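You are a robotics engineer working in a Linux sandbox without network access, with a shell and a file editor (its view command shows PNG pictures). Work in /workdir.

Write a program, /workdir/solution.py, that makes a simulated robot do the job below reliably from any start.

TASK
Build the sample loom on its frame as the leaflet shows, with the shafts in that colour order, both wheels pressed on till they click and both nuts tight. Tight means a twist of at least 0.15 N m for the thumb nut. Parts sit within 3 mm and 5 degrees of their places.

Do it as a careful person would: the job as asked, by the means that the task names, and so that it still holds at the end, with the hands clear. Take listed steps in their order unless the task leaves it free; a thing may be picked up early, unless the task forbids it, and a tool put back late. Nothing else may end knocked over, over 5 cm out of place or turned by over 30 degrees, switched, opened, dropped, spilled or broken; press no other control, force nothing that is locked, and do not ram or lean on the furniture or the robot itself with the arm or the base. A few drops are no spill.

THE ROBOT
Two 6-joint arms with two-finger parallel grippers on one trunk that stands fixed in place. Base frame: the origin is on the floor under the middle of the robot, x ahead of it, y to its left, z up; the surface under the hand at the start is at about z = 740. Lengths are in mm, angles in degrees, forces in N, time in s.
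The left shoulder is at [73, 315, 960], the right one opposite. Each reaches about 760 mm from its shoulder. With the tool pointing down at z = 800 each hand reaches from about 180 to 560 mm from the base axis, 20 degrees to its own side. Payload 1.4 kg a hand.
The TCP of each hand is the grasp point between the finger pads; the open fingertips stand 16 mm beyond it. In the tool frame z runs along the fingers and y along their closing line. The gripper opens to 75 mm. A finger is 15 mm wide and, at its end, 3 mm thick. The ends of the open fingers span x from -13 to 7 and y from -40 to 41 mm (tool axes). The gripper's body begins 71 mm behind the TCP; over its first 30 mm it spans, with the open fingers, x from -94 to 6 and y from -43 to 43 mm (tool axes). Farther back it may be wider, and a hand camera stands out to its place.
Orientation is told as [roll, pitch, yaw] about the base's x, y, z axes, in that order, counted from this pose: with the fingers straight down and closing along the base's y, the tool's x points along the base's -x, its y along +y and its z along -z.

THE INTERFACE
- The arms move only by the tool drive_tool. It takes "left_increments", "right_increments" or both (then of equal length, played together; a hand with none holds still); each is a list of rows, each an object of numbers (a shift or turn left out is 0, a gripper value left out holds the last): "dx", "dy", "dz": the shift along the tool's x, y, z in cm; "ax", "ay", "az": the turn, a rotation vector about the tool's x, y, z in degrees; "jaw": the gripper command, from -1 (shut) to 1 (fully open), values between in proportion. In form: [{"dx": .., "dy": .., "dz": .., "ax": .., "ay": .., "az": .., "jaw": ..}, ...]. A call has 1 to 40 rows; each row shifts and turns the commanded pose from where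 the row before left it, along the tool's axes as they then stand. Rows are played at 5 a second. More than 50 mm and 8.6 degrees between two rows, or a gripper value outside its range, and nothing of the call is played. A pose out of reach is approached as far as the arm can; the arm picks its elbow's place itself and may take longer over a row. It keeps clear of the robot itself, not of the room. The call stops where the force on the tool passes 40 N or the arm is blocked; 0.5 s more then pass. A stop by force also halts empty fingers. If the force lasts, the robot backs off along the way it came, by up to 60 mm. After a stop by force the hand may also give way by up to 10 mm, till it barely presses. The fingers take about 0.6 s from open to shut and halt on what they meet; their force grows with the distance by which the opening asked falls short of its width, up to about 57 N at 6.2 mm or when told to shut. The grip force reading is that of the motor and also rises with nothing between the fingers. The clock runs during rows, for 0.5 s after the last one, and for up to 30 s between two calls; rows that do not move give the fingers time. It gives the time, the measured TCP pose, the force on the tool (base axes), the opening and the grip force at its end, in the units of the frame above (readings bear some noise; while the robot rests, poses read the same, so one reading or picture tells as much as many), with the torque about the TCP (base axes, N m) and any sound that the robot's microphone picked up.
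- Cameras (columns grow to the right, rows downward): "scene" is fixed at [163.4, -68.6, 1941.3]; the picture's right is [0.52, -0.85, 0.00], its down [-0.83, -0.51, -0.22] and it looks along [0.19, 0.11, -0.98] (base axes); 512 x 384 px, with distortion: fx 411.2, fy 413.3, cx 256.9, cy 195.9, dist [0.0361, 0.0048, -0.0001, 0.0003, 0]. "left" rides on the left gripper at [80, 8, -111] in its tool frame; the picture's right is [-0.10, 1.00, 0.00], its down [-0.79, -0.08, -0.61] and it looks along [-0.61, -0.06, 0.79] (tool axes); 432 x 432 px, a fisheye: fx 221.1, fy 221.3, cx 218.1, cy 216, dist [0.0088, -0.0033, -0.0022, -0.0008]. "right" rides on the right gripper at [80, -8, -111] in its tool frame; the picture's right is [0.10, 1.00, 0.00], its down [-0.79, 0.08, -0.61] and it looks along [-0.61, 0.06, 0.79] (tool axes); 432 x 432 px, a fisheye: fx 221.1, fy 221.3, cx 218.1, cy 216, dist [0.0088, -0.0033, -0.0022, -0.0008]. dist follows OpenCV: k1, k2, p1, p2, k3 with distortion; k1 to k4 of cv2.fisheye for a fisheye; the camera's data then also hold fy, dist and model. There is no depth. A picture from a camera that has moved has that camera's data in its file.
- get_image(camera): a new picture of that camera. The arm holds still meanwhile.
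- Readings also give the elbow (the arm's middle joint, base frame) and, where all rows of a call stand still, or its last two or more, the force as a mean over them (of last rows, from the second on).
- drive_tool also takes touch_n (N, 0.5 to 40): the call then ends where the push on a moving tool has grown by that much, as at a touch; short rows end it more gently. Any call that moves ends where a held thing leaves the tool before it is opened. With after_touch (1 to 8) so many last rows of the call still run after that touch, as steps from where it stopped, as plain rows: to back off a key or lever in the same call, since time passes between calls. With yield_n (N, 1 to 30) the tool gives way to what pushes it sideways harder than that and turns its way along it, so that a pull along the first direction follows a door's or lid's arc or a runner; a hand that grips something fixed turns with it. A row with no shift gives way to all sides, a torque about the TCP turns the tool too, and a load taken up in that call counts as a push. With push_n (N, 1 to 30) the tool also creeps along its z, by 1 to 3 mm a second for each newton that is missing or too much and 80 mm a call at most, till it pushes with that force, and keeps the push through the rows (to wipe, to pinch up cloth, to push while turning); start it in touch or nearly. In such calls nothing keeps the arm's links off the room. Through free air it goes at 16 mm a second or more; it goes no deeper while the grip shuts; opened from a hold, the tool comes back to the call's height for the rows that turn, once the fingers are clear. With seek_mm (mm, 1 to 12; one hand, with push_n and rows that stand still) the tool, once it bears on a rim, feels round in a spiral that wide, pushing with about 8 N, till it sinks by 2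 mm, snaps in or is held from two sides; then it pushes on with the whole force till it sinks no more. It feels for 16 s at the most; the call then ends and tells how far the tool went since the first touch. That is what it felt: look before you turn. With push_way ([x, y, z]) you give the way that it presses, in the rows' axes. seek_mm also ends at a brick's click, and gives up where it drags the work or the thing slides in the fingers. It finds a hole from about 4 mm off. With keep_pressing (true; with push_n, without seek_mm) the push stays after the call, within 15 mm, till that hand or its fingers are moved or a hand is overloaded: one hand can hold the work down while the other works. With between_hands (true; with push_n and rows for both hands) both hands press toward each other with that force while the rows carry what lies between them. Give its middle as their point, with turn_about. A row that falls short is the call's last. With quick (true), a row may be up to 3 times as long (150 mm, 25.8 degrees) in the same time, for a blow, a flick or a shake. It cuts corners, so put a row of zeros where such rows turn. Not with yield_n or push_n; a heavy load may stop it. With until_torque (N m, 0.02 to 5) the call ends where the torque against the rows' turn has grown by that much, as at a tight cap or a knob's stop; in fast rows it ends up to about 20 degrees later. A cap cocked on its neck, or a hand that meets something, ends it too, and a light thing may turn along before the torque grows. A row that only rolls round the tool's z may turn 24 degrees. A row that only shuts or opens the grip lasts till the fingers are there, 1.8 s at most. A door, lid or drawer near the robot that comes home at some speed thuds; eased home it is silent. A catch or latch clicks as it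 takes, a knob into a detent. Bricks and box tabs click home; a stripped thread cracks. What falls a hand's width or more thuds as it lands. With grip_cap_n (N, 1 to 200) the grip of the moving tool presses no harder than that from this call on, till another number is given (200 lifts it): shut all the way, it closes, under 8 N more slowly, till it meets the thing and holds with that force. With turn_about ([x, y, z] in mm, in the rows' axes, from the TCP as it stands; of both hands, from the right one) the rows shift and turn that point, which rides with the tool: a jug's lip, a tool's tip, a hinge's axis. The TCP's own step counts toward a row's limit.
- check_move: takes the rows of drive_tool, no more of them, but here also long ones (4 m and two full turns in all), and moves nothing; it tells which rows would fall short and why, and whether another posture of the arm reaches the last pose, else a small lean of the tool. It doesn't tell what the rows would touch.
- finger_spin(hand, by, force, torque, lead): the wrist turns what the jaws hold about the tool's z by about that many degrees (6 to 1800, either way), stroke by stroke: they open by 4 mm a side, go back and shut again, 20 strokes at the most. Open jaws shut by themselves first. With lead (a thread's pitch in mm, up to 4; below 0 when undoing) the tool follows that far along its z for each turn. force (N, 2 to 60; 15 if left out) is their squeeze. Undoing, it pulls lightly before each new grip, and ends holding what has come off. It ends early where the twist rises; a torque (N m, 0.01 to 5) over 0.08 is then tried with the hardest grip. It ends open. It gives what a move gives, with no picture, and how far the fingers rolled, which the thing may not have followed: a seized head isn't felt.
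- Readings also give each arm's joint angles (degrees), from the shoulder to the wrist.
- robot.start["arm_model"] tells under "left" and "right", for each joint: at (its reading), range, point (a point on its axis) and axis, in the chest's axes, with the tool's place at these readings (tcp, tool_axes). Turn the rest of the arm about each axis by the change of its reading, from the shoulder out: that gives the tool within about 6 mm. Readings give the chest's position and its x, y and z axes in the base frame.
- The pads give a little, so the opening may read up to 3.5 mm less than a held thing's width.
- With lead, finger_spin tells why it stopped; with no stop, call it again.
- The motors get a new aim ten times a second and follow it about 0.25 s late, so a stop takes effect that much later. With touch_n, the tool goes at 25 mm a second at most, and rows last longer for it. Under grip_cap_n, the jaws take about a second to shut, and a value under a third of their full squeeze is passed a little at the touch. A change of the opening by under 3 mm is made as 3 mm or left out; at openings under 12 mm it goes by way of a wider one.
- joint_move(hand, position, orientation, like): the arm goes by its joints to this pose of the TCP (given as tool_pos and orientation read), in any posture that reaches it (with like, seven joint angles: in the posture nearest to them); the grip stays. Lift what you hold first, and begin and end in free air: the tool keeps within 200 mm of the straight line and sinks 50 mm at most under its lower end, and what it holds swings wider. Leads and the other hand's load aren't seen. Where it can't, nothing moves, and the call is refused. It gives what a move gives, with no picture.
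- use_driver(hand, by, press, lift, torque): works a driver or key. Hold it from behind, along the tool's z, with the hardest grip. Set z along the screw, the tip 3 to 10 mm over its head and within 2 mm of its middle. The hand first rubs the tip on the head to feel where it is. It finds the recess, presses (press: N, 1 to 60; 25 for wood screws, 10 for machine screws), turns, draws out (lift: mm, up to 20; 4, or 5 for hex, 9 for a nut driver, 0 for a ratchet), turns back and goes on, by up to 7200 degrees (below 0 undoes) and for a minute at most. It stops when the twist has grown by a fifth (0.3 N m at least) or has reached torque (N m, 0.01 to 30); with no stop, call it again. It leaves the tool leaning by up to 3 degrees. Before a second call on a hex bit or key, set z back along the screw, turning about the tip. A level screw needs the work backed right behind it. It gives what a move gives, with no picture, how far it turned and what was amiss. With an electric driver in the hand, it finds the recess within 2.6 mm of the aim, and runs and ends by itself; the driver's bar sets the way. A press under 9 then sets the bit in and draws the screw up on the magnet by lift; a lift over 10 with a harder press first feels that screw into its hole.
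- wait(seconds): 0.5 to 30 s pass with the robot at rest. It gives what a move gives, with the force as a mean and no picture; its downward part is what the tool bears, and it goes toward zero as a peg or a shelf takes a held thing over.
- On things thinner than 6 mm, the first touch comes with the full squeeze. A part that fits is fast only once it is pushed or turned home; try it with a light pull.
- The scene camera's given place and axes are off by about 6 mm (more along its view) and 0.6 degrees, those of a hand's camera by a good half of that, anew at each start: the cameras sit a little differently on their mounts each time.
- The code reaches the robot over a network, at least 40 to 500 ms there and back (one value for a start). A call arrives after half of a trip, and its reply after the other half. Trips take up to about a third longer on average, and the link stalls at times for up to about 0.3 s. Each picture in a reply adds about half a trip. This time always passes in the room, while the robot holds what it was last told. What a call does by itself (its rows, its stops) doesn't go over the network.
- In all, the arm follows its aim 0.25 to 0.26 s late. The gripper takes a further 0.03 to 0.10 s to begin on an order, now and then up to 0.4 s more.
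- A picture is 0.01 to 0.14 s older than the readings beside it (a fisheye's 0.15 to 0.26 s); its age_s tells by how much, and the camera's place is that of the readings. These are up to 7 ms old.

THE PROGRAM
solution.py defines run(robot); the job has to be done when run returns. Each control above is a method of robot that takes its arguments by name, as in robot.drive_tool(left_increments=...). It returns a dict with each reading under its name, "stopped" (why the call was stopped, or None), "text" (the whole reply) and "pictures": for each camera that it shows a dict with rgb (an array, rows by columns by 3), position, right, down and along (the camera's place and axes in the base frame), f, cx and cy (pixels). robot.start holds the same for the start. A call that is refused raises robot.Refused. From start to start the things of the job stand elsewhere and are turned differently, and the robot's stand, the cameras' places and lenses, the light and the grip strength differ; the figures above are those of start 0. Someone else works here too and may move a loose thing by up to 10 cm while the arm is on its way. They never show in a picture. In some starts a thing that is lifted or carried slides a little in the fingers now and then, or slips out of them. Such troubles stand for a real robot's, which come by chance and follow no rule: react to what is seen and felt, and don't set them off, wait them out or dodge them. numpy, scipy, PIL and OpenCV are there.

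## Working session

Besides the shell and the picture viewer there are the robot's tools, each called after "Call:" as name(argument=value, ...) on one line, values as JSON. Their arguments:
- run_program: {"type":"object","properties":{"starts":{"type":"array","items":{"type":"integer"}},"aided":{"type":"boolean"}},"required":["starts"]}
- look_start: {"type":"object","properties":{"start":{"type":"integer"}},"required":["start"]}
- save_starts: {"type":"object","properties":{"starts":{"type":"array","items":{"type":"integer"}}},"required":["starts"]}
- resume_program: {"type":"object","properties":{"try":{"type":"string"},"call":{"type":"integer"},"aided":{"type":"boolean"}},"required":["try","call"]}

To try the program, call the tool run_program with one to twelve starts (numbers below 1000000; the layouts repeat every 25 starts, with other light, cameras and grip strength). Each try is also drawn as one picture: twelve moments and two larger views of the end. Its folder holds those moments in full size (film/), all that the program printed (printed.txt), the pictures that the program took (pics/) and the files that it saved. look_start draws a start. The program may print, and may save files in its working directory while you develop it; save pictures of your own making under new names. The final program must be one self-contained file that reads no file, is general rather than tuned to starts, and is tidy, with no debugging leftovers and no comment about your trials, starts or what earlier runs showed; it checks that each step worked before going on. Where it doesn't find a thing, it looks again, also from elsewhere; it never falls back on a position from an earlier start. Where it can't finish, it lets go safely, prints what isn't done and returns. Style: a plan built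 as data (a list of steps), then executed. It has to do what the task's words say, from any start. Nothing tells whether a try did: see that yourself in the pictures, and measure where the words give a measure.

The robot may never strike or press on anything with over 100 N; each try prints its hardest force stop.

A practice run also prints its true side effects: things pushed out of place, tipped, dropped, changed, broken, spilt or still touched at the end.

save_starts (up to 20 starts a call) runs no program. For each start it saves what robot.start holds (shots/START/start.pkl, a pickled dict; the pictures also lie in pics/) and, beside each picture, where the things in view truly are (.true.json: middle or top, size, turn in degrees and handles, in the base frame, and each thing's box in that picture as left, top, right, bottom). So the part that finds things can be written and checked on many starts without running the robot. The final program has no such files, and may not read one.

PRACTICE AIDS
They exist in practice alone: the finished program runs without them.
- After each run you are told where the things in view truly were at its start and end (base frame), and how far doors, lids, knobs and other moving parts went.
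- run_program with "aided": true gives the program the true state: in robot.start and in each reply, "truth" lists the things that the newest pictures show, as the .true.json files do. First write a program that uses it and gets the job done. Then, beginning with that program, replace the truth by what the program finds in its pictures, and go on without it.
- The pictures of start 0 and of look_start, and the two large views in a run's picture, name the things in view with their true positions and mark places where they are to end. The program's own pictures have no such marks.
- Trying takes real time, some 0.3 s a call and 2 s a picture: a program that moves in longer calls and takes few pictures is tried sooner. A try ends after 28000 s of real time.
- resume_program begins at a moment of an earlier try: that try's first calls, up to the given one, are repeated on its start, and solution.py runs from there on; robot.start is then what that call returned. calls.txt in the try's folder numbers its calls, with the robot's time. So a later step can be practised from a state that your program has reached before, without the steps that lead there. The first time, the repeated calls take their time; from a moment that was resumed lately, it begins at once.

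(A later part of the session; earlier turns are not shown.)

```bash
cd /workdir; cat src/geo.py src/kin.py src/shapes.py
```

```text
import cv2
import numpy as np
from scipy.spatial.transform import Rotation

# ---------------------------------------------------------------- rigid poses (mm, radians inside)
DEG = np.pi / 180
X, Y, Z = np.eye(3)
POINTING_DOWN = np.diag([-1.0, 1.0, -1.0])


def rot(vector):
    return cv2.Rodrigues(np.asarray(vector, float))[0]


def rotvec(matrix):
    return Rotation.from_matrix(matrix).as_rotvec()


def pose(position=(0, 0, 0), turn=None):
    out = np.eye(4)
    out[:3, 3] = position
    if turn is not None:
        out[:3, :3] = turn
    return out


def yawed(x, y, z, degrees=0.0):
    return pose((x, y, z), rot(Z * degrees * DEG))


def inv(t):
    return pose(-t[:3, :3].T @ t[:3, 3], t[:3, :3].T)


def apply(t, points):
    return np.asarray(points, float) @ t[:3, :3].T + t[:3, 3]


def nudged(t, twist):
    """The pose t, shifted and turned along its own axes."""
    return t @ pose(twist[:3], rot(twist[3:]))


def offset(a, b):
    """The twist that nudges pose a onto pose b."""
    d = inv(a) @ b
    return np.r_[d[:3, 3], rotvec(d[:3, :3])]


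def shifted(t, shift):
    return pose(shift) @ t


def unit(v):
    return v / (np.linalg.norm(v, axis=-1, keepdims=True) + 1e-12)
from geo import *

# ---------------------------------------------------------------- the arms' kinematics
SIDE = {"left": -1, "right": 1}
JOINT_MIN = np.array([-148, -88, 2, -88, 2, -118]) * DEG
JOINT_MAX = np.array([173, 118, 175, 88, 178, 118]) * DEG
SHOULDER_OUT, UPPER_ARM, FOREARM, WRIST = 20.0, 264.0, (245.0, 60.0), 74.0
FLANGE_TO_TOOL = pose((166.3, 0, -44), [[0, 0, 1], [0, 1, 0], [-1, 0, 0]])
TOOL_TO_FLANGE = inv(FLANGE_TO_TOOL)


def arm_base(hand):
    return np.array([60.0, -300.0 * SIDE[hand], 960.0])


def link_poses(hand, q):
    """The pose of each link, at its joint, and last that of the tool."""
    s = SIDE[hand]
    steps = [(arm_base(hand), Z * s * q[0]), (X * SHOULDER_OUT, Y * q[1]), (Z * UPPER_ARM, Y * (q[2] - np.pi / 2)),
             (X * FOREARM[0] + Z * FOREARM[1], Y * q[3]), (X * WRIST, Z * s * (np.pi / 2 - q[4])), (X * 0, X * s * q[5])]
    links = [np.eye(4)]
    for position, turn in steps:
        links.append(links[-1] @ pose(position, rot(turn)))
    return links[1:] + [links[-1] @ FLANGE_TO_TOOL]


def forward(hand, q):
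    return link_poses(hand, q)[-1]


def jacobian(hand, q):
    """The tool's shift and turn, in base axes, for each joint."""
    *links, tool = link_poses(hand, q)
    s = SIDE[hand]
    axes = np.array([link[:3, :3] @ a for link, a in zip(links, (Z * s, Y, Y, Y, -Z * s, X * s))])
    return np.c_[np.cross(axes, tool[:3, 3] - np.array([link[:3, 3] for link in links])), axes].T


def inverse(hand, tool, offsets):
    """Joint angles for tool poses, and the margin (degrees) left to the limits of joints that read less by the offsets."""
    s = SIDE[hand]
    flange = tool @ TOOL_TO_FLANGE
    x, y, z = np.moveaxis(flange[..., :3, 3] - arm_base(hand), -1, 0)
    heading = np.arctan2(y, x)
    cos, sin = np.cos(heading)[..., None], np.sin(heading)[..., None]
    ahead, across = cos * flange[..., 0, :] + sin * flange[..., 1, :], cos * flange[..., 1, :] - sin * flange[..., 0, :]
    pitch, swing = np.arctan2(-flange[..., 2, 0], ahead[..., 0]), np.arcsin(np.clip(across[..., 0], -1, 1))
    roll = np.arctan2(-across[..., 2], across[..., 1])
    out, up = np.hypot(x, y) - SHOULDER_OUT - WRIST * np.cos(pitch), z + WRIST * np.sin(pitch)
    span, fore = np.hypot(out, up), np.hypot(*FOREARM)
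    bend = np.arccos(np.clip((span ** 2 - UPPER_ARM ** 2 - fore ** 2) / (2 * UPPER_ARM * fore), -1, 1))
    shoulder = np.arctan2(out, up) - np.arctan2(fore * np.sin(bend), UPPER_ARM + fore * np.cos(bend))
    elbow = bend + np.arctan2(FOREARM[1], FOREARM[0])
    q = np.stack([s * heading, shoulder, elbow, pitch + np.pi / 2 - shoulder - elbow, np.pi / 2 - s * swing, s * roll], -1)
    return q, np.minimum(np.minimum(q - offsets - JOINT_MIN, JOINT_MAX + offsets - q).min(-1) / DEG, (UPPER_ARM + fore - span) / 2)
from geo import *

# ---------------------------------------------------------------- solids made of boxes and cylinders
# How each material looks when it faces up: log brightness, red over green, and yellow over blue.
LOOKS = {
    "table": (4.44, -0.05, 0.17), "wood": (5.05, 0.19, 0.32), "tray": (4.74, 0.17, 0.28), "peg": (5.22, 0.1, 0.21),
    "dark": (4.45, 0.27, 0.29), "cloth": (5.4, 0.05, 0.09), "steel": (5.04, 0.06, 0.12), "black": (4.25, 0.09, 0.12),
    "brass": (4.8, 0.25, 0.72), "hole": (4.07, 0.34, 0.52), "red": (4.7, 0.72, 0.39), "yellow": (5.1, 0.2, 0.65),
    "green": (4.68, -0.34, 0.18), "blue": (4.58, -0.18, -0.22), "wires": (4.85, 0.1, 0.19)}
MATERIALS = list(LOOKS)


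def box(material, x, y, z):
    return MATERIALS.index(material), -1, np.sort(np.array([x, y, z], float), 1).T


def rod(material, axis, centre, radius, span):
    """A cylinder along an axis; centre gives the two other coordinates."""
    limits = [(c - radius, c + radius) for c in centre]
    limits.insert(axis, span)
    return MATERIALS.index(material), axis, np.sort(np.array(limits, float), 1).T


def both(half):
    return -half, half


class Shape:
    def __init__(self, solids, spacing=5.0):
        self.material = np.array([s[0] for s in solids])
        self.axis = np.array([s[1] for s in solids])
        self.lo = np.array([s[2][0] for s in solids])
        self.hi = np.array([s[2][1] for s in solids])
        self.spacing = spacing
        self.edges = self._fixed_edges()
        self.bounds = np.array([self.lo.min(0), self.hi.max(0)])
        skin = self.points(self.outline(np.array([900.0, 1, 1])))
        self.skin = skin[np.unique(np.round(skin / 7), axis=0, return_index=True)[1]]

    def _along(self, length):
        n = max(1, int(round(length / self.spacing)), 2 if length > 5 else 1)
        return (np.arange(n) + 0.5) / n

    def _material_at(self, points):
        u = (points[:, None] - self.lo) / (self.hi - self.lo) * 2 - 1
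        inside = (np.abs(u) < 1).all(2)
        across = np.arange(3) != self.axis[:, None]
        inside &= (self.axis < 0) | ((u * u * across).sum(2) < 1)
        return np.where(inside.any(1), self.material[inside.argmax(1)], -1)

    def _fixed_edges(self):
        """Samples (solid, place within its box, tangent) of the edges that show on the surface."""
        rows = []
        for k, (axis, size) in enumerate(zip(self.axis, self.hi - self.lo)):
            for a in range(3) if axis < 0 else [axis]:
                ea, eb, ec = np.roll(np.eye(3), -a, 0)
                if axis < 0:
                    rows += [np.r_[k, s * ea + i * eb + j * ec, ea, eb]
                             for s in self._along(size[a]) for i in (0, 1) for j in (0, 1) if size[a] > 2.5]
                    continue
                n = max(10, int(np.pi * (size @ eb) / self.spacing * 1.3))
                for angle in np.arange(n) * 2 * np.pi / n:
                    out = np.cos(angle) * eb + np.sin(angle) * ec
                    rows += [np.r_[k, end * ea + (eb + ec + out) / 2, np.cross(ea, out), out] for end in (0, 1)]
        rows = np.array(rows)
        points = self.points(rows)
        u, v = rows[:, 7:10] * 0.08, np.cross(rows[:, 4:7], rows[:, 7:10]) * 0.08
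        a, b, c, d = (self._material_at(points + i * u + j * v) for i, j in ((1, 1), (1, -1), (-1, -1), (-1, 1)))
        keep = ~((a == b) & (c == d) | (a == d) & (b == c)) & (np.min([a, b, c, d], 0) < 0)
        _, first = np.unique(np.round(points[keep] / 0.7), axis=0, return_index=True)
        return rows[keep][np.sort(first), :7]

    def points(self, rows):
        k = rows[:, 0].astype(int)
        return self.lo[k] + rows[:, 1:4] * (self.hi[k] - self.lo[k])

    def outline(self, eye):
        """Edge samples as seen from a point: the fixed ones and the cylinders' flanks."""
        rows = [self.edges]
        for k in np.flatnonzero((self.axis >= 0) & (self.material != MATERIALS.index("hole"))):
            size, ea = self.hi[k] - self.lo[k], np.eye(3)[self.axis[k]]
            to_eye = (eye - (self.lo[k] + self.hi[k]) / 2) * (1 - ea)
            ratio = size[self.axis[k] - 1] / 2 / (np.linalg.norm(to_eye) + 1e-9)
            if ratio < 0.9:
                s = self._along(size @ ea)[:, None]
                for side in both(np.sqrt(1 - ratio ** 2)):
                    out = ratio * unit(to_eye) + side * np.cross(ea, unit(to_eye))
                    rows.append(np.c_[np.full(len(s), k), s * ea + (1 - ea + out) / 2, np.tile(ea, (len(s), 1))])
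        return np.vstack(rows)

    def distance(self, points):
        """From each point to the surface (below 0 inside)."""
        d = np.abs(points[:, None] - (self.lo + self.hi) / 2) - (self.hi - self.lo) / 2
        for k in np.flatnonzero(self.axis >= 0):
            across, radius = np.arange(3) != self.axis[k], (self.hi[k] - self.lo[k])[self.axis[k] - 1] / 2
            d[:, k, across] = np.c_[np.linalg.norm(d[:, k, across] + radius, axis=1) - radius, np.full(len(d), -1e3)]
        return (np.linalg.norm(np.maximum(d, 0), axis=2) + np.minimum(d.max(2), 0)).min(1)

    def cast(self, eye, rays):
        """The rays that hit, and for each its distance, material and surface normal."""
        recip = 1 / np.where(np.abs(rays) < 1e-9, 1e-9, rays)
        a, b = (self.lo.min(0) - eye) * recip, (self.hi.max(0) - eye) * recip
        some = np.flatnonzero(np.maximum(np.minimum(a, b).max(1), 0) < np.maximum(a, b).min(1))
        rays, recip = rays[some], recip[some].T[:, :, None].astype(np.float32)
        a = (self.lo - eye).T[:, None].astype(np.float32) * recip
        b = (self.hi - eye).T[:, None].astype(np.float32) * recip
        enter, leave = np.minimum(a, b), np.maximum(a, b)
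        for k in np.flatnonzero(self.axis >= 0):
            across = np.arange(3) != self.axis[k]
            d, o = rays[:, across], (eye - (self.lo[k] + self.hi[k]) / 2)[across]
            dd, od = (d * d).sum(1) + 1e-12, d @ o
            square = od * od - dd * (o @ o - ((self.hi[k] - self.lo[k])[across][0] / 2) ** 2)
            half = np.where(square > 0, np.sqrt(np.abs(square)), -1.0)
            enter[across, :, k], leave[across, :, k] = (-od - half) / dd, (-od + half) / dd
        near = enter.max(0)
        near[(near > leave.min(0)) | (near < 0)] = np.inf
        k = near.argmin(1)
        hit = np.flatnonzero(np.isfinite(near[np.arange(len(k)), k]))
        k, rays = k[hit], rays[hit]
        distance, face = near[hit, k], enter[:, hit, k].argmax(0)
        normal = -np.eye(3)[face] * np.sign(rays)
        radial = (eye + rays * distance[:, None] - (self.lo[k] + self.hi[k]) / 2) * (np.arange(3) != self.axis[k, None])
        flank = (self.axis[k] >= 0) & (face != self.axis[k])
        return some[hit], distance, self.material[k], np.where(flank[:, None], unit(radial), normal)
```

```bash
cd /workdir; cat src/vis.py src/kit.py src/belief.py
```

```text
from shapes import *

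# ---------------------------------------------------------------- pictures and edge matching
TABLE_Z = 740.0
LOOK, SHADING = np.array(list(LOOKS.values())), np.array([0.5, -0.08, -0.12])
TO_LIGHT_AND_HUE = np.array([[0.35, 0.45, 0.2], [1, -1, 0], [0.35, 0.35, -0.7]])
FUZZY = [MATERIALS.index(m) for m in ("steel", "brass", "wires")]


class Picture:
    """A hand camera's fisheye picture. Points and rays are in the camera's axes."""

    def __init__(self, data, hidden=None):
        self.rgb, self.fits = np.asarray(data["rgb"]), []
        self.focal = np.array([data["f"], data["fy"]])
        self.centre = np.array([data["cx"], data["cy"]])
        self.angles = np.linspace(0, 1.6, 801)
        self.radii = self.angles * (1 + sum(k * self.angles ** (2 * i + 2) for i, k in enumerate(data["dist"])))
        self.smooth = cv2.GaussianBlur(self.rgb.astype(np.float32), (0, 0), 0.6)
        self.coarse = (np.log(cv2.GaussianBlur(self.smooth, (0, 0), 0.9) + 12) @ TO_LIGHT_AND_HUE.T).astype(np.float32)
        rows, cols = self.rgb.shape[:2]
        free = np.hypot(*np.meshgrid(np.arange(cols) - data["cx"], np.arange(rows) - data["cy"])) < 0.545 * cols
        free[[0, -1]] = free[:, [0, -1]] = False
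        if hidden is not None:
            free &= ~hidden(self)
        self.room = cv2.distanceTransform(free.astype(np.uint8), cv2.DIST_L2, 3)

    def project(self, points):
        across = np.hypot(points[..., 0], points[..., 1]) + 1e-9
        radius = np.interp(np.arctan2(across, points[..., 2]), self.angles, self.radii)
        return points[..., :2] * (radius / across)[..., None] * self.focal + self.centre

    def rays(self, pixels):
        flat = (pixels - self.centre) / self.focal
        angle = np.interp(np.linalg.norm(flat, axis=-1), self.radii, self.angles)[..., None]
        return np.concatenate([unit(flat) * np.sin(angle), np.cos(angle)], -1)

    @staticmethod
    def sample(image, pixels):
        pixels = pixels.astype(np.float32)
        return cv2.remap(image, pixels[..., 0], pixels[..., 1], cv2.INTER_LINEAR)

    def clearance(self, pixels):
        """How far pixels lie from the rim of the picture and from the hand itself."""
        col, row = np.clip(np.round(pixels).astype(int), 0, np.array(self.room.shape[::-1]) - 1).T
        return self.room[row, col].T


def cast(bodies, camera, rays):
    """What the rays meet: distance, body number (-1 for the table), material and normal."""
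    rays = rays @ camera[:3, :3].T
    distance = np.minimum((camera[2, 3] - TABLE_Z + 15) / np.maximum(-rays[:, 2], 1e-6), 5000)
    who, material, normal = np.full(len(rays), -1), np.zeros(len(rays), int), np.tile(Z, (len(rays), 1))
    for number, (shape, place) in enumerate(bodies):
        hit, d, m, n = shape.cast(apply(inv(place), camera[:3, 3]), rays @ place[:3, :3])
        nearer = d < distance[hit]
        hit = hit[nearer]
        distance[hit], who[hit], material[hit], normal[hit] = d[nearer], number, m[nearer], n[nearer] @ place[:3, :3].T
    return distance, who, material, normal


def visible_edges(picture, camera, bodies, wanted, gap=2.5, clip=True):
    """Edge samples of the wanted bodies that should show cleanly, with the colour step expected across each."""
    found = []
    for number in wanted:
        shape, place = bodies[number]
        local = inv(camera) @ place
        rows = shape.outline(inv(local)[:3, 3])
        points = apply(local, shape.points(rows))
        pixels = picture.project(points)
        tangent = picture.project(points + 0.5 * rows[:, 4:7] @ local[:3, :3].T) - pixels
        keep = ((picture.clearance(pixels) > 3) | (not clip)) & (points[:, 2] > 20) & (np.linalg.norm(tangent, axis=1) > 0.08)
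        cells = np.c_[pixels[keep] // gap, np.round(unit(tangent[keep])), np.linalg.norm(points[keep], axis=1) // 6]
        keep = np.flatnonzero(keep)[np.unique(cells, axis=0, return_index=True)[1]]
        found.append((np.full(len(keep), number), rows[keep], shape.points(rows[keep]), pixels[keep],
                      unit(tangent[keep])[:, ::-1] * (1, -1), np.linalg.norm(points[keep], axis=1)))
    names = "body", "row", "point", "pixel", "normal", "range"
    edges = {name: np.concatenate([f[i] for f in found]) for i, name in enumerate(names)}

    def beside(px):
        spots = edges["pixel"] + np.array(both(px))[:, None, None] * edges["normal"]
        return [a.reshape(2, len(edges["body"]), *a.shape[1:]) for a in cast(bodies, camera, picture.rays(spots).reshape(-1, 3))]

    distance, who = beside(0.05)[:2]
    keep = ((who == edges["body"]) & (np.abs(distance - edges["range"]) < 2.5)).any(0) & (distance.min(0) > edges["range"] - 3)
    edges = {name: values[keep] for name, values in edges.items()}
    (distance, who, material, normal), (_, who_far, material_far, normal_far) = beside(0.5), beside(2.2)
    clean = ((who == who_far) & (material == material_far) & ((normal * normal_far).sum(2) > 0.6)).all(0)
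    look = LOOK[material] + SHADING * (normal_far[..., 2:] - 1)
    edges.update(step=look[1] - look[0], look=look.swapaxes(0, 1), who=who.T, material=material.T)
    edges["vague"] = np.isin(material, FUZZY).any(0) | (distance.max(0) > 900)
    distinct = (material[0] != material[1]) | ((normal[0] * normal[1]).sum(1) < 0.5) | (np.abs(distance[0] - distance[1]) > 8)
    keep = clean & distinct
    return {name: values[keep] for name, values in edges.items()}


def unshaded(difference):
    """A difference in look, less the change of hue that comes with more or less light."""
    return difference + difference[..., :1] * (0, 0.13, 0.18)


def edge_candidates(picture, edges, reach, count=4):
    """Colour steps across each edge sample: their offsets (px) and how well each suits the expected step."""
    offsets = np.arange(-reach - 2, reach + 2.1, 0.5)
    normal = edges["normal"][:, None]
    line = edges["pixel"][:, None] + offsets[:, None] * normal
    colour = sum(picture.sample(picture.smooth, line + s * normal[..., ::-1] * (1, -1)) for s in (-1.2, 0, 1.2)) / 3
    slope = np.linalg.norm(colour[:, 2:] - colour[:, :-2], axis=2)[:, 2:-2]
    look = np.log(colour + 12) @ TO_LIGHT_AND_HUE.T
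    step = look[:, 8:] - look[:, :-8]
    before, here, after = slope[:, :-2], slope[:, 1:-1], slope[:, 2:]
    expected = edges["step"][:, None]
    spread = np.array([0.35, 0.07, 0.08]) + np.array([0.15, 0.2, 0.2]) * np.abs(expected) + 0.15 * edges["vague"][:, None, None]
    misfit = ((unshaded(step - expected) / spread) ** 2).sum(2)
    strength = (step * step * (1, 3, 3)).sum(2)
    suits = strength / (strength + 0.15 ** 2) * (1 + misfit / 6) ** -3
    suits *= (here > before) & (here >= after) & (here > 2.0) & (picture.clearance(line[:, 4:-4]) > 2)
    exact = offsets[4:-4] + 0.25 * (before - after) / np.minimum(before - 2 * here + after, -1e-6)
    best = np.argsort(-suits, 1)[:, :count]
    return np.take_along_axis(exact, best, 1), np.take_along_axis(suits, best, 1)


def edge_rows(picture, local, edges, pick):
    """How far (px) edge samples move across themselves with a nudge of their body."""
    points, normal = edges["point"][pick], edges["normal"][pick]
    seen = apply(local, points)
    pixels = picture.project(seen)
    gradient = np.stack([((picture.project(seen + 0.1 * axis) - pixels) * normal).sum(1) * 10 for axis in local[:3, :3].T], 1)
    return np.c_[gradient, np.cross(points, gradient)]
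from shapes import *

# ---------------------------------------------------------------- the kit (x to the back of the loom, y to its left)
RAIL_TOP, CORNER_TOP, AXLE_HEIGHT, SIDE_Y = 75.2, 100.3, 58.0, 113.0
ROLLER_X, BEAM_X = {"front": -112.0, "back": 108.0}, {"front": -149.0, "back": 149.0}
POST_X, ARM_X = 18.0, -70.0
POST_HEIGHT, ARM_HEIGHT, TENON = 145.0, 95.0, 24.0
GROOVES = {"red": -27.0, "yellow": -9.0, "green": 9.0, "blue": 27.0}
LEAFLET_LEAN = pose(turn=rot(Y * 28.3 * DEG))
KNOBS = {"red": 66.0, "yellow": 22.0, "green": -22.0, "blue": -66.0}


def gaps_left(span, cuts):
    """The pieces of a span that remain between the cuts."""
    return np.reshape(sorted([*span, *np.ravel(cuts)]), (-1, 2))


def frame_solids():
    mortises = [ARM_X + np.array(both(7.5)), POST_X + np.array(both(25.5))]
    slots = [x + np.array(both(6.5)) for x in ROLLER_X.values()]
    solids = [box("wood", x, both(101), (4, 25)) for x in ((-89.8, -30.2), (40.5, 100))]
    for s in both(1):
        y, z = (s * 101, s * 125), (52, RAIL_TOP)
        solids += [box("wood", both(160), y, (4, 52))] + [box("wood", x, y, z) for x in gaps_left(both(160), mortises + slots)]
        for x in mortises:
            solids += [box("wood", x, s * wall, z) for wall in gaps_left((101, 125), (108.5, 117.5))]
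            solids += [box("hole", x, (s * 108.5, s * 117.5), (52, RAIL_TOP - 0.1))]
        for e in both(1):
            solids += [box("wood", (e * 138, e * 160), y, (RAIL_TOP, CORNER_TOP)),
                       rod("peg", 2, (e * BEAM_X["back"], s * SIDE_Y), 3.8, (CORNER_TOP, CORNER_TOP + 14))]
    return solids


def tray_floor(x, y):
    return ([box("tray", x, y, (0, 8))] + [box("tray", rim, y, (8, 12)) for rim in ((x[0], x[0] + 6), (x[1] - 6, x[1]))]
            + [box("tray", x, rim, (8, 12)) for rim in ((y[0], y[0] + 6), (y[1] - 6, y[1]))])


def tray_solids():
    cradles = gaps_left((-135.5, -35.5), (-122, -108, -62, -48))
    return (tray_floor((-146.3, 238.3), both(150)) + [box("tray", x, (s * 105, s * 121), (8, 30)) for x in cradles for s in both(1)]
            + [box("tray", (131, 226), (s * 87, s * 99), (8, 18)) for s in both(1)])


def rack_solids():
    combs = [box("tray", (-17, 185), (s * 80, s * 100), (8, 38)) for s in both(1)]
    return tray_floor((-27, 303), (-167.3, 123.4)) + combs + [box("tray", (213, 279), (-95, 106), (8, 35.3))]


def grooved(material, half, height, grooves, tenon):
    ribs = gaps_left(both(half), [x + np.array(both(4.5)) for x in grooves])
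    return ([box(material, both(half), (-4, 12), (0, height)), box(material, both(tenon), both(4), (-TENON, 0))]
            + [box(material, x, (-12, -4), (0, height)) for x in ribs])


def sash(material, height):
    return ([box(material, both(4), both(108), z) for z in ((0, 13), (height - 13, height))]
            + [box(material, both(4), (s * 96, s * 108), (13, height - 13)) for s in both(1)]
            + [box("wires", both(0.3), both(96), (13, height - 13))])


def holes(y, radius, height):
    return [rod("hole", 2, (0, at), radius, (-0.1, height + 0.1)) for at in both(y)]


def kit_shapes():
    solids = {
        "frame": frame_solids(), "tray": tray_solids(), "rack": rack_solids(), "leaflet": [box("cloth", (0, 1), both(210.5), (0, 302.5))],
        "roller": [rod("cloth", 1, (0, 0), 15.3, both(87)), rod("wood", 1, (0, 0), 13.7, both(100.3)),
                   rod("steel", 1, (0, 0), 5.7, (-126.5, 127)), rod("steel", 1, (0, 0), 4.6, (-140, -126.5))],
        "wheel": [rod("black", 1, (0, 0), 23.6, both(9)), rod("hole", 1, (0, 0), 4.8, both(9.1))],
        "beam": [box("wood", both(11), both(125), (0, 18))] + holes(SIDE_Y, 4.4, 18),
        "post": grooved("wood", 44, POST_HEIGHT, GROOVES.values(), 25) + [rod("steel", 2, (0, 0), 2.8, (POST_HEIGHT, 168.5))],
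        "top": [box("wood", (s * 38, s * 51), both(128), (0, 12)) for s in both(1)]
        + [box("wood", both(38), (s * 89, s * 128), (0, 12)) for s in both(1)] + holes(SIDE_Y, 3.8, 12),
        "nut": [rod("brass", 2, (0, 0), 14, (0, 16)), rod("hole", 2, (0, 0), 3.6, (-0.1, 16.1))],
        "arm": grooved("dark", 13, ARM_HEIGHT, [0], 7) + [rod("peg", 2, (0, 4), 3.3, (ARM_HEIGHT, 107.5))],
        "reed": sash("black", 93),
        "cap": [box("dark", both(12), both(128), (0, 18)), box("dark", both(6.8), both(38), (18, 34))] + holes(117, 4.1, 18)}
    for colour, y in KNOBS.items():
        solids[colour] = sash(colour, 100) + [box(colour, both(4), (y - 8, y + 8), (100, 164)),
                                              box(colour, both(6.3), (y - 12, y + 12), (164, 188))]
    return {kind: Shape(parts) for kind, parts in solids.items()}


# How the kit is packed: each part's kind, its holder and its pose there.
PACKING = {
    "front roller": ("roller", "tray", yawed(-115, 0, 27)), "back roller": ("roller", "tray", yawed(-55, 0, 27)),
    "front beam": ("beam", "tray", yawed(0, 0, 8)), "back beam": ("beam", "tray", yawed(52, 0, 8)),
    "beater cap": ("cap", "tray", yawed(105, 0, 8)), "castle top": ("top", "tray", yawed(178, 0, 18)),
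    "reed": ("reed", "rack", yawed(0, 0, 12)),
    **{colour + " shaft": (colour, "rack", yawed(42 * (i + 1), 0, 12)) for i, colour in enumerate(GROOVES)},
    "left post": ("post", "rack", yawed(246, 88, 36)), "right post": ("post", "rack", yawed(246, -77, 36, 180)),
    "left beater arm": ("arm", "rack", yawed(246, 33, 36)), "right beater arm": ("arm", "rack", yawed(246, -22, 36, 180)),
    "front wheel": ("wheel", "rack", yawed(21, -140, 32)), "back wheel": ("wheel", "rack", yawed(101, -140, 32)),
    "left nut": ("nut", "rack", yawed(183, -140, 8)), "right nut": ("nut", "rack", yawed(282, -137, 8))}
from kin import *
from vis import *
from kit import *

# ---------------------------------------------------------------- where things are, and how well that is known
def spread(shift, turn):
    """Standard deviations of a twist, from mm and degrees."""
    return np.r_[np.broadcast_to(shift, 3), np.broadcast_to(turn, 3) * DEG]


def adjoint(t):
    out = np.kron(np.eye(2), t[:3, :3])
    out[:3, 3:] = np.cross(t[:3, 3], t[:3, :3].T).T
    return out


class Belief:
    """One Gaussian over the errors of both arms and the poses of all things."""

    def __init__(self):
        self.cov = np.zeros((0, 0))
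        self.members = []

    def enrol(self, member, sigma):
        start = len(self.cov)
        self.cov = np.pad(self.cov, (0, len(sigma)))
        slot = slice(start, len(self.cov))
        self.cov[slot, slot] = np.diag(sigma ** 2)
        self.members.append(member)
        return slot

    def correct(self, step):
        for member in self.members:
            member.correct(step[member.slot])

    def learn(self, gain, information):
        cov = self.cov - gain @ (np.eye(len(information)) - np.linalg.inv(information)) @ gain.T
        self.cov = (cov + cov.T) / 2

    def save(self):
        return self.cov.copy(), [member.value.copy() for member in self.members]

    def restore(self, saved):
        self.cov = saved[0].copy()
        for member, value in zip(self.members, saved[1]):
            member.value = value.copy()

    def fade(self, slot, kept, sigma):
        self.cov[slot] *= kept
        self.cov[:, slot] *= kept
        self.cov[slot, slot] += np.diag(sigma ** 2)


class Thing:
    """A rigid thing whose pose (value) is counted from a parent: a fixture, an arm, or None for the room."""

    def __init__(self, belief, kind, shape, parent, place, sigma):
        self.belief, self.kind, self.shape, self.parent, self.value = belief, kind, shape, parent, place
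        self.slot = belief.enrol(self, sigma)

    @property
    def place(self):
        return self.value if self.parent is None else self.parent.place @ self.value

    def correct(self, step):
        self.value = nudged(self.value, step)

    def sensitivity(self):
        """The thing's twist, in its own axes, for each error in the belief."""
        out = np.zeros((6, len(self.belief.cov))) if self.parent is None else adjoint(inv(self.value)) @ self.parent.sensitivity()
        out[:, self.slot] += np.eye(6)
        return out

    def relative_to(self, other):
        local = inv(other.place) @ self.place
        return local, self.sensitivity() - adjoint(inv(local)) @ other.sensitivity()

    def put(self, parent, place, sigma, axes=np.eye(4)):
        self.parent, self.value = parent, place
        self.belief.fade(self.slot, 0, np.zeros(6))
        self.loosen(sigma, axes)

    def loosen(self, sigma, axes=np.eye(4)):
        """Add doubt; sigma holds for the given axes on the thing."""
        root = adjoint(axes) * sigma
        self.belief.cov[self.slot, self.slot] += root @ root.T


class ArmModel:
    """An arm's true tool pose: the read joint angles plus fixed offsets, sag under load, backlash and a drifting slack."""
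    USUAL = np.array([[0] * 6, [0, 0.05, 0.045, 0.26, 0.42, 0], [-0.1, 0, 0, 0, -0.07, 0], [0] * 6]) * DEG
    DOUBT = np.array([[0.6, 0.8, 0.8, 1.2, 2.0, 5.0], [0.01, 0.025, 0.04, 0.12, 0.25, 0.1],
                      [0.05, 0.01, 0.01, 0.03, 0.05, 0.04], [0.07, 0.06, 0.07, 0.14, 0.15, 0.15]]) * DEG
    MASSES = np.array([(0, 0, 0, 0), (1.3, 0, 0, 132), (0.95, 130, 0, 55), (0.45, 60, 0, 30), (0.35, 20, 0, 0), (0.75, 75, 0, -10)])

    def __init__(self, belief, hand):
        self.belief, self.hand, self.value = belief, hand, self.USUAL.ravel()
        self.slot = belief.enrol(self, self.DOUBT.ravel())
        self.q, self.play_state, self.opening, self.cached = np.zeros(6), np.zeros(6), 75.0, (None, None)
        s = SIDE[hand]
        axes = np.array([[0.0975 * s, 0.9953, 0], [-0.787, 0.077 * s, -0.6122], [-0.6093, 0.0597 * s, 0.7907]])
        mount = pose((80.3, -7.85 * s, -110.2), Rotation.from_matrix(axes.T).as_matrix())
        self.camera = Thing(belief, "camera", None, self, mount, spread((2.5, 2.5, 5.5), 0.4))

    def correct(self, step):
        self.value = self.value + step

    def take_reading(self, reply):
        """Joint angles, sharpened by the tool pose that is read with them."""
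        hand, q = self.hand, np.delete(reply[self.hand + "_joint angles"], 2) * DEG
        turn = Rotation.from_euler("xyz", reply[hand + "_orientation"], degrees=True).as_matrix() @ POINTING_DOWN
        tool, weight = forward(hand, q), 1 / spread(0.1, 0.04)
        error = np.r_[reply[hand + "_tool_pos"] - tool[:3, 3], rotvec(turn @ tool[:3, :3].T)]
        system = np.vstack([jacobian(hand, q) * weight[:, None], np.eye(6) / (0.04 * DEG)])
        q = q + np.linalg.lstsq(system, np.r_[error * weight, np.zeros(6)], rcond=None)[0]
        self.slacken(np.exp(-np.linalg.norm(q - self.q) / (25 * DEG)))
        self.play_state = np.clip(self.play_state + (q - self.q) / (0.11 * DEG), -1, 1)
        self.q, self.opening = q, reply[hand + "_gripper_width"]

    def slacken(self, kept):
        self.value = self.value * np.repeat([1, 1, 1, kept], 6)
        self.belief.fade(slice(self.slot.stop - 6, self.slot.stop), kept, self.DOUBT[3] * np.sqrt(1 - kept ** 2))

    def doubt(self, times):
        self.belief.fade(slice(self.slot.stop - 6, self.slot.stop), 1.0, self.DOUBT[3] * times)

    def burden(self, q):
        """The torque (N m) of the arm's own weight on each joint."""
        links, s = np.array(link_poses(self.hand, q)[:6]), SIDE[self.hand]
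        axes = np.einsum("nij,nj->ni", links[:, :3, :3], [Z * s, Y, Y, Y, -Z * s, X * s])
        levers = (np.einsum("nij,nj->ni", links[:, :3, :3], self.MASSES[:, 1:]) + links[:, :3, 3]) - links[:, None, :3, 3]
        moments = (np.triu(np.tile(self.MASSES[:, 0], (6, 1)))[..., None] * levers).sum(1) * 9.81e-3
        return moments[:, 0] * axes[:, 1] - moments[:, 1] * axes[:, 0]

    def error_terms(self, q):
        return np.c_[np.eye(6), np.diag(self.burden(q)), np.diag(self.play_state), np.eye(6)]

    @property
    def joints(self):
        """The true joint angles."""
        key = self.q.tobytes(), self.value.tobytes()
        if self.cached[0] != key:
            self.cached = key, self.q + self.error_terms(self.q) @ self.value
        return self.cached[1]

    @property
    def place(self):
        return forward(self.hand, self.joints)

    def sensitivity(self):
        out = np.zeros((6, len(self.belief.cov)))
        out[:, self.slot] = np.kron(np.eye(2), self.place[:3, :3].T) @ jacobian(self.hand, self.joints) @ self.error_terms(self.q)
        return out

    def solve(self, tool):
        return inverse(self.hand, tool, self.value[:6])

    def reading_at(self, joints):
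        return joints - self.error_terms(joints) @ self.value
```

```bash
cd /workdir; cat src/track.py src/hand.py src/search.py src/arm.py
```

```text
from belief import *
import collections

# ---------------------------------------------------------------- correcting the belief from a picture
EDGE_SIGMA, NO_MATCH, SAMPLES_PER_FACT = 0.45, 0.03, 5.0
PICTURE_NOISE = spread(0.12, 0.05)


def soft_match(offsets, suits, now, sigma):
    """The pull (px) of nearby colour steps on each edge sample, and how far it is to be trusted."""
    error = offsets - now[:, None]
    weight = suits * np.exp(-0.5 * (error / sigma[:, None]) ** 2)
    total = weight.sum(1)
    return (weight * error).sum(1) / (total + 1e-9), total / (total + NO_MATCH)


def match_score(offsets, suits, now, sigma):
    return np.log1p((suits * np.exp(-0.5 * ((offsets - now[:, None]) / sigma) ** 2)).sum(1) / (3 * NO_MATCH)).sum()


def settle(rows, base, offsets, suits, z, width):
    """Anneal the unit Gaussian z so that the edges, shifted by base + rows z, lie on colour steps."""
    for k in range(int(np.log(max(width.max(), 1) / EDGE_SIGMA) / 0.35) + 3):
        sigma = np.hypot(EDGE_SIGMA, width * 0.7 ** k)
        pull, trust = soft_match(offsets, suits, base + rows @ z, sigma)
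        weight = trust / sigma ** 2 / SAMPLES_PER_FACT
        information = np.eye(len(z)) + rows.T @ (rows * weight[:, None])
        z = z + np.linalg.solve(information, 1.3 * rows.T @ (weight * pull) - z)
    score = match_score(offsets, suits, base + rows @ z, 0.7) / SAMPLES_PER_FACT - z @ z / 2
    return score, z, information, trust


def promising(rows, base, offsets, suits, reach, rng, count=3):
    """Likely values of z, bred from random draws that are scored against the colour steps."""
    some = rng.permutation(len(rows))[:350]
    grid = np.arange(-reach - 4, reach + 4.1, 0.5)
    draws = rng.normal(size=(2500, rows.shape[1]))
    for sigma, scatter in ((2.5, 0.35), (1.8, 0.2), (1.3, 0.1), (1.0, 0)):
        bumps = suits[some, :, None] * np.exp(-0.5 * ((grid - offsets[some, :, None]) / sigma) ** 2)
        table = np.log1p(bumps.sum(1) / (3 * NO_MATCH))
        cells = np.clip((base[some] + draws @ rows[some].T - grid[0]) * 2 + 0.5, 0, len(grid) - 1).astype(int)
        score = table[np.arange(len(some)), cells].sum(1) * len(rows) / len(some) / SAMPLES_PER_FACT - (draws ** 2).sum(1) / 4
        best = draws[np.argsort(-score)[:40]]
        draws = np.vstack([best, np.repeat(best, 25, 0) + scatter * rng.normal(size=(1000, rows.shape[1]))])
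    picked = [best[0]]
    for z in best:
        if len(picked) < count and min(np.abs(rows @ (z - other)).mean() for other in picked) > 1.0:
            picked.append(z)
    return picked


def edge_biases(picture, edges):
    """Shifts (px) that many edges may share: the outlines of a material look swollen, or light bleeds into dark."""
    own = edges["who"] == edges["body"][:, None]
    outward = (own[:, 0] * 1.0 - own[:, 1]) * np.hypot(0.15, 0.22 * picture.focal[0] / edges["range"])
    material = np.where(own[:, 0], *edges["material"].T)
    return np.c_[outward[:, None] * (material[:, None] == np.unique(material)), 0.15 * np.tanh(3 * edges["step"][:, 0])]


def linearised(belief, picture, camera, scene, wanted):
    """The wanted things' edges, their shifts (px) for each error in the belief and for a unit Gaussian z, and the errors for z."""
    edges = visible_edges(picture, camera.place, [(t.shape, t.place) for t in scene], [scene.index(t) for t in wanted])
    gradient, links = np.zeros((len(edges["body"]), 6 * len(wanted))), []
    for i, thing in enumerate(wanted):
        local, link = thing.relative_to(camera)
        pick = edges["body"] == scene.index(thing)
        gradient[pick, 6 * i:6 * i + 6] = edge_rows(picture, local, edges, pick)
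        links.append(link)
    links = np.vstack(links)
    root = np.linalg.cholesky(links @ belief.cov @ links.T + np.diag(np.tile(PICTURE_NOISE, len(wanted)) ** 2))
    biases = edge_biases(picture, edges)
    gain = np.pad(np.linalg.solve(root, links @ belief.cov).T, ((0, 0), (0, biases.shape[1])))
    return edges, gradient @ links, np.c_[gradient @ root, biases], gain


def boldness(edges):
    """How surely each edge sample should show."""
    strength = (edges["step"] ** 2 * (1, 3, 3)).sum(1)
    return np.maximum(strength / (strength + 0.35 ** 2), 0.15)


Fit = collections.namedtuple("Fit", "seen share each")


def track(belief, picture, camera, scene, wanted, need=0.4):
    """Fit the wanted things to a picture; the belief is kept as it was if less than need of their edges are found."""
    saved, done, rng = belief.save(), np.zeros(len(belief.cov)), np.random.default_rng(0)
    for attempt in range(4):
        edges, shifts, rows, gain = linearised(belief, picture, camera, scene, wanted)
        if len(rows) < 8:
            belief.restore(saved)
            return Fit(0, 0.0, {})
        base = -shifts @ done
        if attempt == 0:
            width = np.linalg.norm(rows, axis=1)
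            reach = int(np.clip(3 * np.percentile(width, 85), 4, 26))
            offsets, suits = edge_candidates(picture, edges, reach, 3 + reach // 6)
            starts = [(np.zeros(rows.shape[1]), np.minimum(width, 4))]
            if reach > 4:
                starts += [(z, np.minimum(width, 1.5)) for z in promising(rows, base, offsets, suits, reach, rng)]
        else:
            offsets, suits = edge_candidates(picture, edges, 5, 3)
            z = np.linalg.solve(np.eye(rows.shape[1]) + 4 * rows.T @ rows, -4 * rows.T @ base)
            starts = [(z, np.full(len(rows), min(1.2, 0.4 * moved)))]
        _, z, information, trust = max((settle(rows, base, offsets, suits, *start) for start in starts), key=lambda fit: fit[0])
        belief.correct(gain @ z - done)
        done, moved = gain @ z, np.percentile(np.abs(base + rows @ z), 90)
        if moved < 1.5:
            break
    found = np.clip(NO_MATCH * trust / (1 - trust) / 0.2, 0, 1)
    seen, hits = (np.bincount(edges["body"], boldness(edges) * weight, len(scene)) for weight in (1, found))
    fit = Fit(seen.sum(), hits.sum() / seen.sum(), {thing: Fit(n, k / n, {}) for thing, n, k in zip(scene, seen, hits) if n > 0})
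    if fit.share < need:
        belief.restore(saved)
    else:
        belief.learn(gain, information)
    picture.fits.append((edges, found, base + rows @ z))
    return fit
from track import *
import functools
from scipy.spatial.distance import cdist

# ---------------------------------------------------------------- the shape of the hand (tool axes)
FINGER_SECTIONS = np.array([(16, -9, 5.5, 3), (-12, -33, 5.5, 7.5), (-30, -50, 6.5, 14), (-46, -69, 7.5, 23), (-55, -92, 9, 27), (-72, -92, 9, 27)])


def finger_points(opening, step):
    """Points all over both fingers, from their sections (z, lowest x, highest x, thickness)."""
    points = []
    for z in np.union1d(np.linspace(16, -72, int(88 / step) + 1), [-55]):
        low, high, thick = (np.interp(-z, -FINGER_SECTIONS[:, 0], FINGER_SECTIONS[:, i]) for i in (1, 2, 3))
        points += [(x, y, z) for x in np.linspace(low, high, int((high - low) / step) + 2) for y in (0, thick)]
    one = np.array(points) + Y * opening / 2
    return one, one * (1, -1, 1)


HAND_BALLS = np.array([(x, y, -84, 15) for x in np.linspace(-82, -3, 5) for y in np.linspace(-29, 29, 4)]
                      + [(-44, 0, z, 31) for z in (-112, -132, -152, -175)] + [(x, 0, -126, 11) for x in (-5, 12, 29, 46, 63)]
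                      + [(88, y, -121, 19) for y in both(8)], float)
TABLE = Shape([box("table", (150, 1500), both(1500), (0, TABLE_Z))], 500)
STAND = Shape([box("black", (-200, 146), both(470), (0, 865)), box("black", (-200, 118), both(360), (865, 895)),
               box("black", (-100, 0), both(45), (895, 2000))] + [box("black", (0, 125), (s * 245, s * 355), (895, 1005)) for s in both(1)], 500)


def as_balls(points, radius=0.0):
    return np.c_[points, np.full(len(points), radius)]


def moved_balls(t, balls):
    return np.c_[apply(t, balls[:, :3]), balls[:, 3]]


@functools.lru_cache(maxsize=None)
def hand_balls(opening, step=8):
    return np.vstack([as_balls(np.vstack(finger_points(opening, step))), HAND_BALLS])


LINK_BALLS = {1: as_balls(np.linspace((0, 0, 140), (0, 0, UPPER_ARM), 4), 42), 2: as_balls(np.linspace((30, 0, 50), (215, 0, 60), 6), 38),
              3: np.array([(0, -14, 0, 32), (0, 14, 0, 32), (30, 0, 20, 35), (WRIST, 0, 45, 37), (WRIST, 0, 72, 37)], float)}


def arm_balls(hand, q, opening):
    """Balls (x, y, z, radius) that cover the hand and the links."""
    links = link_poses(hand, q)
    return np.vstack([moved_balls(links[-1], hand_balls(round(opening)))] + [moved_balls(links[k], b) for k, b in LINK_BALLS.items()])


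def clearance(balls, bodies, enough=30.0):
    """The least gap between the balls and the bodies (shape, pose); no more than enough."""
    least = enough
    for shape, place in bodies:
        local = apply(inv(place), balls[:, :3])
        near = np.maximum(shape.bounds[0] - local, local - shape.bounds[1]).max(1) - balls[:, 3] < least
        if near.any():
            least = min(least, (shape.distance(local[near]) - balls[near, 3]).min())
    return least


def gap_between(a, b, enough=30.0):
    """The least gap between two sets of balls; no more than enough."""
    for _ in range(2):
        low, high = (b[:, :3] - b[:, 3:]).min(0) - enough, (b[:, :3] + b[:, 3:]).max(0) + enough
        a, b = b, a[((a[:, :3] + a[:, 3:] > low) & (a[:, :3] - a[:, 3:] < high)).all(1)]
        if not len(b):
            return enough
    return min(enough, (cdist(a[:, :3], b[:, :3]) - a[:, 3:] - b[:, 3]).min())


def outline_mask(picture, outlines):
    mask = np.zeros(picture.rgb.shape[:2], np.uint8)
    for points in outlines:
        if (points[:, 2] > 0).any():
            cv2.fillConvexPoly(mask, cv2.convexHull(np.round(picture.project(points[points[:, 2] > 0])).astype(np.int32)), 1)
    return cv2.dilate(mask, np.ones((7, 7))) > 0


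def own_hand_mask(picture, arm):
    palm = np.array([(x, y, z) for x in (-92, 7) for y in np.linspace(-48, 48, 9) for z in (-68, -110)])
    return outline_mask(picture, [apply(inv(arm.camera.value), points) for points in (*finger_points(arm.opening, 15), palm)])


def hands_mask(picture, arm):
    """The pixels in an arm's camera that its own hand and the other arm take up."""
    other, to_camera = arm.other, inv(arm.camera.place)
    outlines = [apply(to_camera @ other.place, points) for points in finger_points(other.opening, 15)]
    balls = moved_balls(to_camera, arm_balls(other.hand, other.joints, 0))
    outlines += [ball[:3] + ball[3] * unit(np.mgrid[-1:2, -1:2, -1:2].reshape(3, -1).T) for ball in balls[balls[:, 3] > 0]]
    return own_hand_mask(picture, arm) | outline_mask(picture, outlines)
from hand import *
import itertools

# ---------------------------------------------------------------- looking for a thing over a wide area
def outline_scores(picture, camera, edges, points, shifts):
    """How well the picture shows these edge samples (at points in the room) when moved by each shift."""
    pixels = picture.project(apply(inv(camera), points + shifts[:, None]))
    sides = np.stack([picture.sample(picture.coarse, pixels + s * edges["normal"]) for s in both(2.2)], 2)
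    step = sides[:, :, 1] - sides[:, :, 0]
    strength = (step * step * (1, 3, 3)).sum(2)
    own = edges["who"] >= 0
    misfit = ((((sides - edges["look"]) / (0.7, 0.16, 0.2)) ** 2).sum(3) * own).sum(2) / own.sum(1)
    in_view = picture.clearance(pixels) > 2
    return (in_view * strength / (strength + 0.25 ** 2) / (1 + (misfit / 4) ** 2)).sum(1) / np.maximum(in_view.sum(1), 0.7 * len(points))


def likely_places(picture, camera, root, group, stances, region):
    """Places for root, with its group, best first, from stances (poses over the origin) shifted within the region (table axes)."""
    found, rng, cell = [], np.random.default_rng(0), 90.0
    kept = root.parent, root.value
    fine = np.stack(np.meshgrid(*[np.arange(-cell / 2, cell / 2, 5.0)] * 2, [0]), -1).reshape(-1, 3)
    for x in np.arange(region[0][0], region[0][1], cell) + cell / 2:
        for y in np.arange(region[1][0], region[1][1], cell) + cell / 2:
            for stance in stances:
                root.parent, root.value = None, shifted(stance, (x, y, 0))
                bodies = [(t.shape, t.place) for t in group]
                edges = visible_edges(picture, camera, bodies, range(len(group)), 4.0, clip=False)
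                some = rng.permutation(len(edges["body"]))[:110]
                if len(some) >= 8:
                    edges = {name: values[some] for name, values in edges.items()}
                    points = np.array([apply(bodies[b][1], p) for b, p in zip(edges["body"], edges["point"])])
                    scores = outline_scores(picture, camera, edges, points, fine)
                    found += [(scores[i], shifted(root.value, fine[i])) for i in np.argsort(-scores)[:6]]
    root.parent, root.value = kept
    corners = []
    for score, place in sorted(found, key=lambda f: -f[0]):
        if all(np.abs(apply(place, root.shape.bounds) - other).max() > 12 for other in corners):
            corners.append(apply(place, root.shape.bounds))
            yield place


def search(belief, picture, camera, scene, table, root, group, stances, region, sigma, need):
    """Put root on the table where the picture shows it best, give or take sigma. Gives the fit if it is good enough, else None."""
    before, parent, best = belief.save(), root.parent, (0, None)
    others = [(thing.shape, thing.place) for thing in scene if thing not in group and thing.kind not in ("tray", "rack")]
    places = likely_places(picture, inv(table.value) @ camera.place, root, group, stances, region)
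    for place in itertools.islice((p for p in places if clearance(as_balls(apply(table.value @ p, root.shape.skin), -4), others) > 0), 6):
        root.put(table, place, sigma, pose(turn=place[:3, :3].T))
        fit = track(belief, picture, camera, scene, group, need)
        share = fit.share * fit.seen / (fit.seen + 3)
        if share > best[0]:
            best = share, belief.save(), fit
        belief.restore(before)
    picture.share = best[0]
    if best[0] < need:
        root.parent = parent
        return None
    belief.restore(best[1])
    return best[2]
from search import *
import re

# ---------------------------------------------------------------- moving an arm
STIFFNESS = np.array([80, 80, 80, 10, 10, 10]) * 1000.0
FRICTION_LAG, LAG_PER_NM = np.array([[0.2, 0.1, 0.6, 0.5, 0.3, 0.3], [0, 0.06, 0, 0.28, 0.3, 0]]) * DEG
WEIGHTS = {"roller": 1.3, "wheel": 0.35, "beam": 0.6, "post": 1.5, "top": 0.9, "nut": 0.4, "arm": 0.35, "reed": 0.5, "cap": 0.8,
           **dict.fromkeys(KNOBS, 0.5)}


class Trouble(Exception):
    """A move or a check did not come off; the step is to be tried again."""


def steps_between(hand, a, b, mm, degrees):
    """Joint angles from a to b, so spaced that the tool goes at most that far from one to the next."""
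    tools = [forward(hand, q) for q in np.linspace(a, b, 5)]
    twists = np.array([offset(s, t) for s, t in zip(tools, tools[1:])])
    count = 4 * max(np.linalg.norm(twists[:, :3], axis=1).max() / mm, np.linalg.norm(twists[:, 3:], axis=1).max() / DEG / degrees)
    return list(np.linspace(a, b, int(count) + 2)[1:])


class Arm(ArmModel):
    """Commands are kept as joint angles, since that is where friction and sag act."""

    def __init__(self, belief, robot, hand):
        super().__init__(belief, hand)
        self.robot, self.other, self.load, self.grasp, self.lens = robot, None, None, None, None
        self.known_command, self.trim, self.reply, self.sounds = None, np.zeros(6), robot.start, []
        self.take_reading(robot.start)

    def call(self, control, **arguments):
        try:
            reply = getattr(self.robot, control)(**arguments)
        except self.robot.Refused as refusal:
            raise Trouble(f"the robot refused: {refusal}") from refusal
        self.sounds += re.findall(r"\w+", " ".join(re.findall("heard:(.*)", reply["text"])))
        for arm in (self, self.other):
            arm.reply = reply
            arm.take_reading(reply)
        return reply

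    def jump(self, q):
        """Go to joint angles by the robot's own joint move, which also makes the command known."""
        tool = forward(self.hand, q)
        turn = Rotation.from_matrix(tool[:3, :3] @ POINTING_DOWN).as_euler("xyz", degrees=True)
        self.call("joint_move", hand=self.hand, position=tool[:3, 3].tolist(), orientation=turn.tolist(),
                  like=np.insert(q / DEG, 2, 0).tolist())
        self.known_command = q

    @property
    def command(self):
        """The joint angles last commanded; after a stop they are made known again by a joint move on the spot."""
        if self.known_command is None:
            self.jump(np.clip(self.q + self.sag(self.joints), JOINT_MIN + 0.3 * DEG, JOINT_MAX - 0.3 * DEG))
        return self.known_command

    def play(self, path, opening=None, **options):
        """Command these joint angles, one to a row."""
        for start in range(0, len(path), 40):
            tools = [forward(self.hand, q) for q in [self.command, *path[start:start + 40]]]
            jaw = {} if opening is None else {"jaw": min(opening / 37.5 - 1, 1.0)}
            rows = [dict(zip(("dx", "dy", "dz", "ax", "ay", "az"), (offset(a, b) / spread(10, 1)).tolist()), **jaw)
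                    for a, b in zip(tools, tools[1:])]
            reply = self.call("drive_tool", **{self.hand + "_increments": rows}, **options)
            self.known_command = path[start:start + 40][-1]
            if reply["stopped"] or "out of reach" in reply["text"]:
                self.known_command = None
                raise Trouble(f"the {self.hand} arm was stopped: {reply['stopped'] or 'out of reach'}")

    def set_jaws(self, opening, **options):
        self.play([self.command] * 2, opening, **options)

    def strain(self, joints, point, force, torque=0.0):
        """How far the joints are to be commanded beyond where they stand to put a force and a torque (N mm) on a point (tool axes)."""
        turn = forward(self.hand, joints)[:3, :3]
        return jacobian(self.hand, joints).T @ np.r_[force, np.cross(turn @ point, force) + torque] / STIFFNESS

    def softness(self, point, way):
        """How far (mm) a point (tool axes) gives way to each newton along a direction."""
        return self.strain(self.joints, point, way) ** 2 @ STIFFNESS

    def sag(self, joints):
        if self.load is None:
            return np.zeros(6)
        return self.strain(joints, apply(self.load.value, self.load.shape.skin.mean(0)), Z * WEIGHTS[self.load.kind])

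    def aim(self, joints):
        """The command that would hold these true joint angles if there were no friction."""
        return self.reading_at(joints) + self.sag(joints)

    def lag(self):
        return FRICTION_LAG + LAG_PER_NM * np.abs(self.burden(self.q))

    def relax(self):
        self.follow([self.q + self.sag(self.joints)])

    def travel(self, corners, room, opening=None):
        """Pass through these joint angles, the faster the more room there is."""
        self.trim = np.zeros(6)
        for q in corners:
            lead = self.lag() * np.tanh((q - self.joints) / DEG)
            self.play(steps_between(self.hand, self.command, self.aim(q) + lead, 1.6 * room, room / 3), opening)

    def line(self, start, end, mm):
        """Commands along the straight line from one tool pose to another."""
        twist = offset(start, end)
        count = int(max(np.linalg.norm(twist[:3]) / mm, np.linalg.norm(twist[3:]) / DEG / (mm / 2.5))) + 1
        return np.array([self.aim(q) for q in self.reach([nudged(start, twist * part) for part in np.linspace(0, 1, count + 1)])])

    def reach(self, tools):
        joints, margin = self.solve(np.array(tools))
        if margin[-1] < 0.3 or margin.min() < -1.5:
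            raise Trouble(f"a move is out of the {self.hand} arm's reach")
        return joints

    def follow(self, path, **options):
        self.play(steps_between(self.hand, self.command, path[0], 10, 4)[:-1] + list(path), **options)

    def glide(self, tool, mm=6.0, opening=None):
        """Go straight to a tool pose, leading each joint by its friction."""
        path = self.line(self.place, tool, mm)
        heading = np.tanh(np.diff(path, axis=0) * len(path) / (0.3 * DEG))
        self.follow(path[1:] + self.lag() * heading, opening=opening)

    def stroke(self, start, end, learn=0.0):
        """Run from one tool pose to another with every joint sliding, which lands far more exactly than creeping does.

        In free air, a share (learn) of the miss is kept to trim the next stroke."""
        path, lag = self.line(start, end, 2.5), self.lag()
        heading = np.where(path[-1] > path[0], 1, -1)
        run_up = heading * np.maximum(2 * lag + 0.4 * DEG - np.abs(path[min(6, len(path) - 1)] - path[0]), 0)
        ramp = np.clip(1 - np.arange(-1, len(path)) / 6, 0, 1)[:, None]
        self.follow(np.vstack([path[:1], path]) + lag * heading + self.trim - run_up * ramp)
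        self.trim = self.trim + learn * (path[-1] - self.aim(self.joints))

    def miss(self, tool):
        twist = offset(self.place, tool)
        return np.linalg.norm(twist[:3]) + 60 * np.linalg.norm(twist[3:])
```

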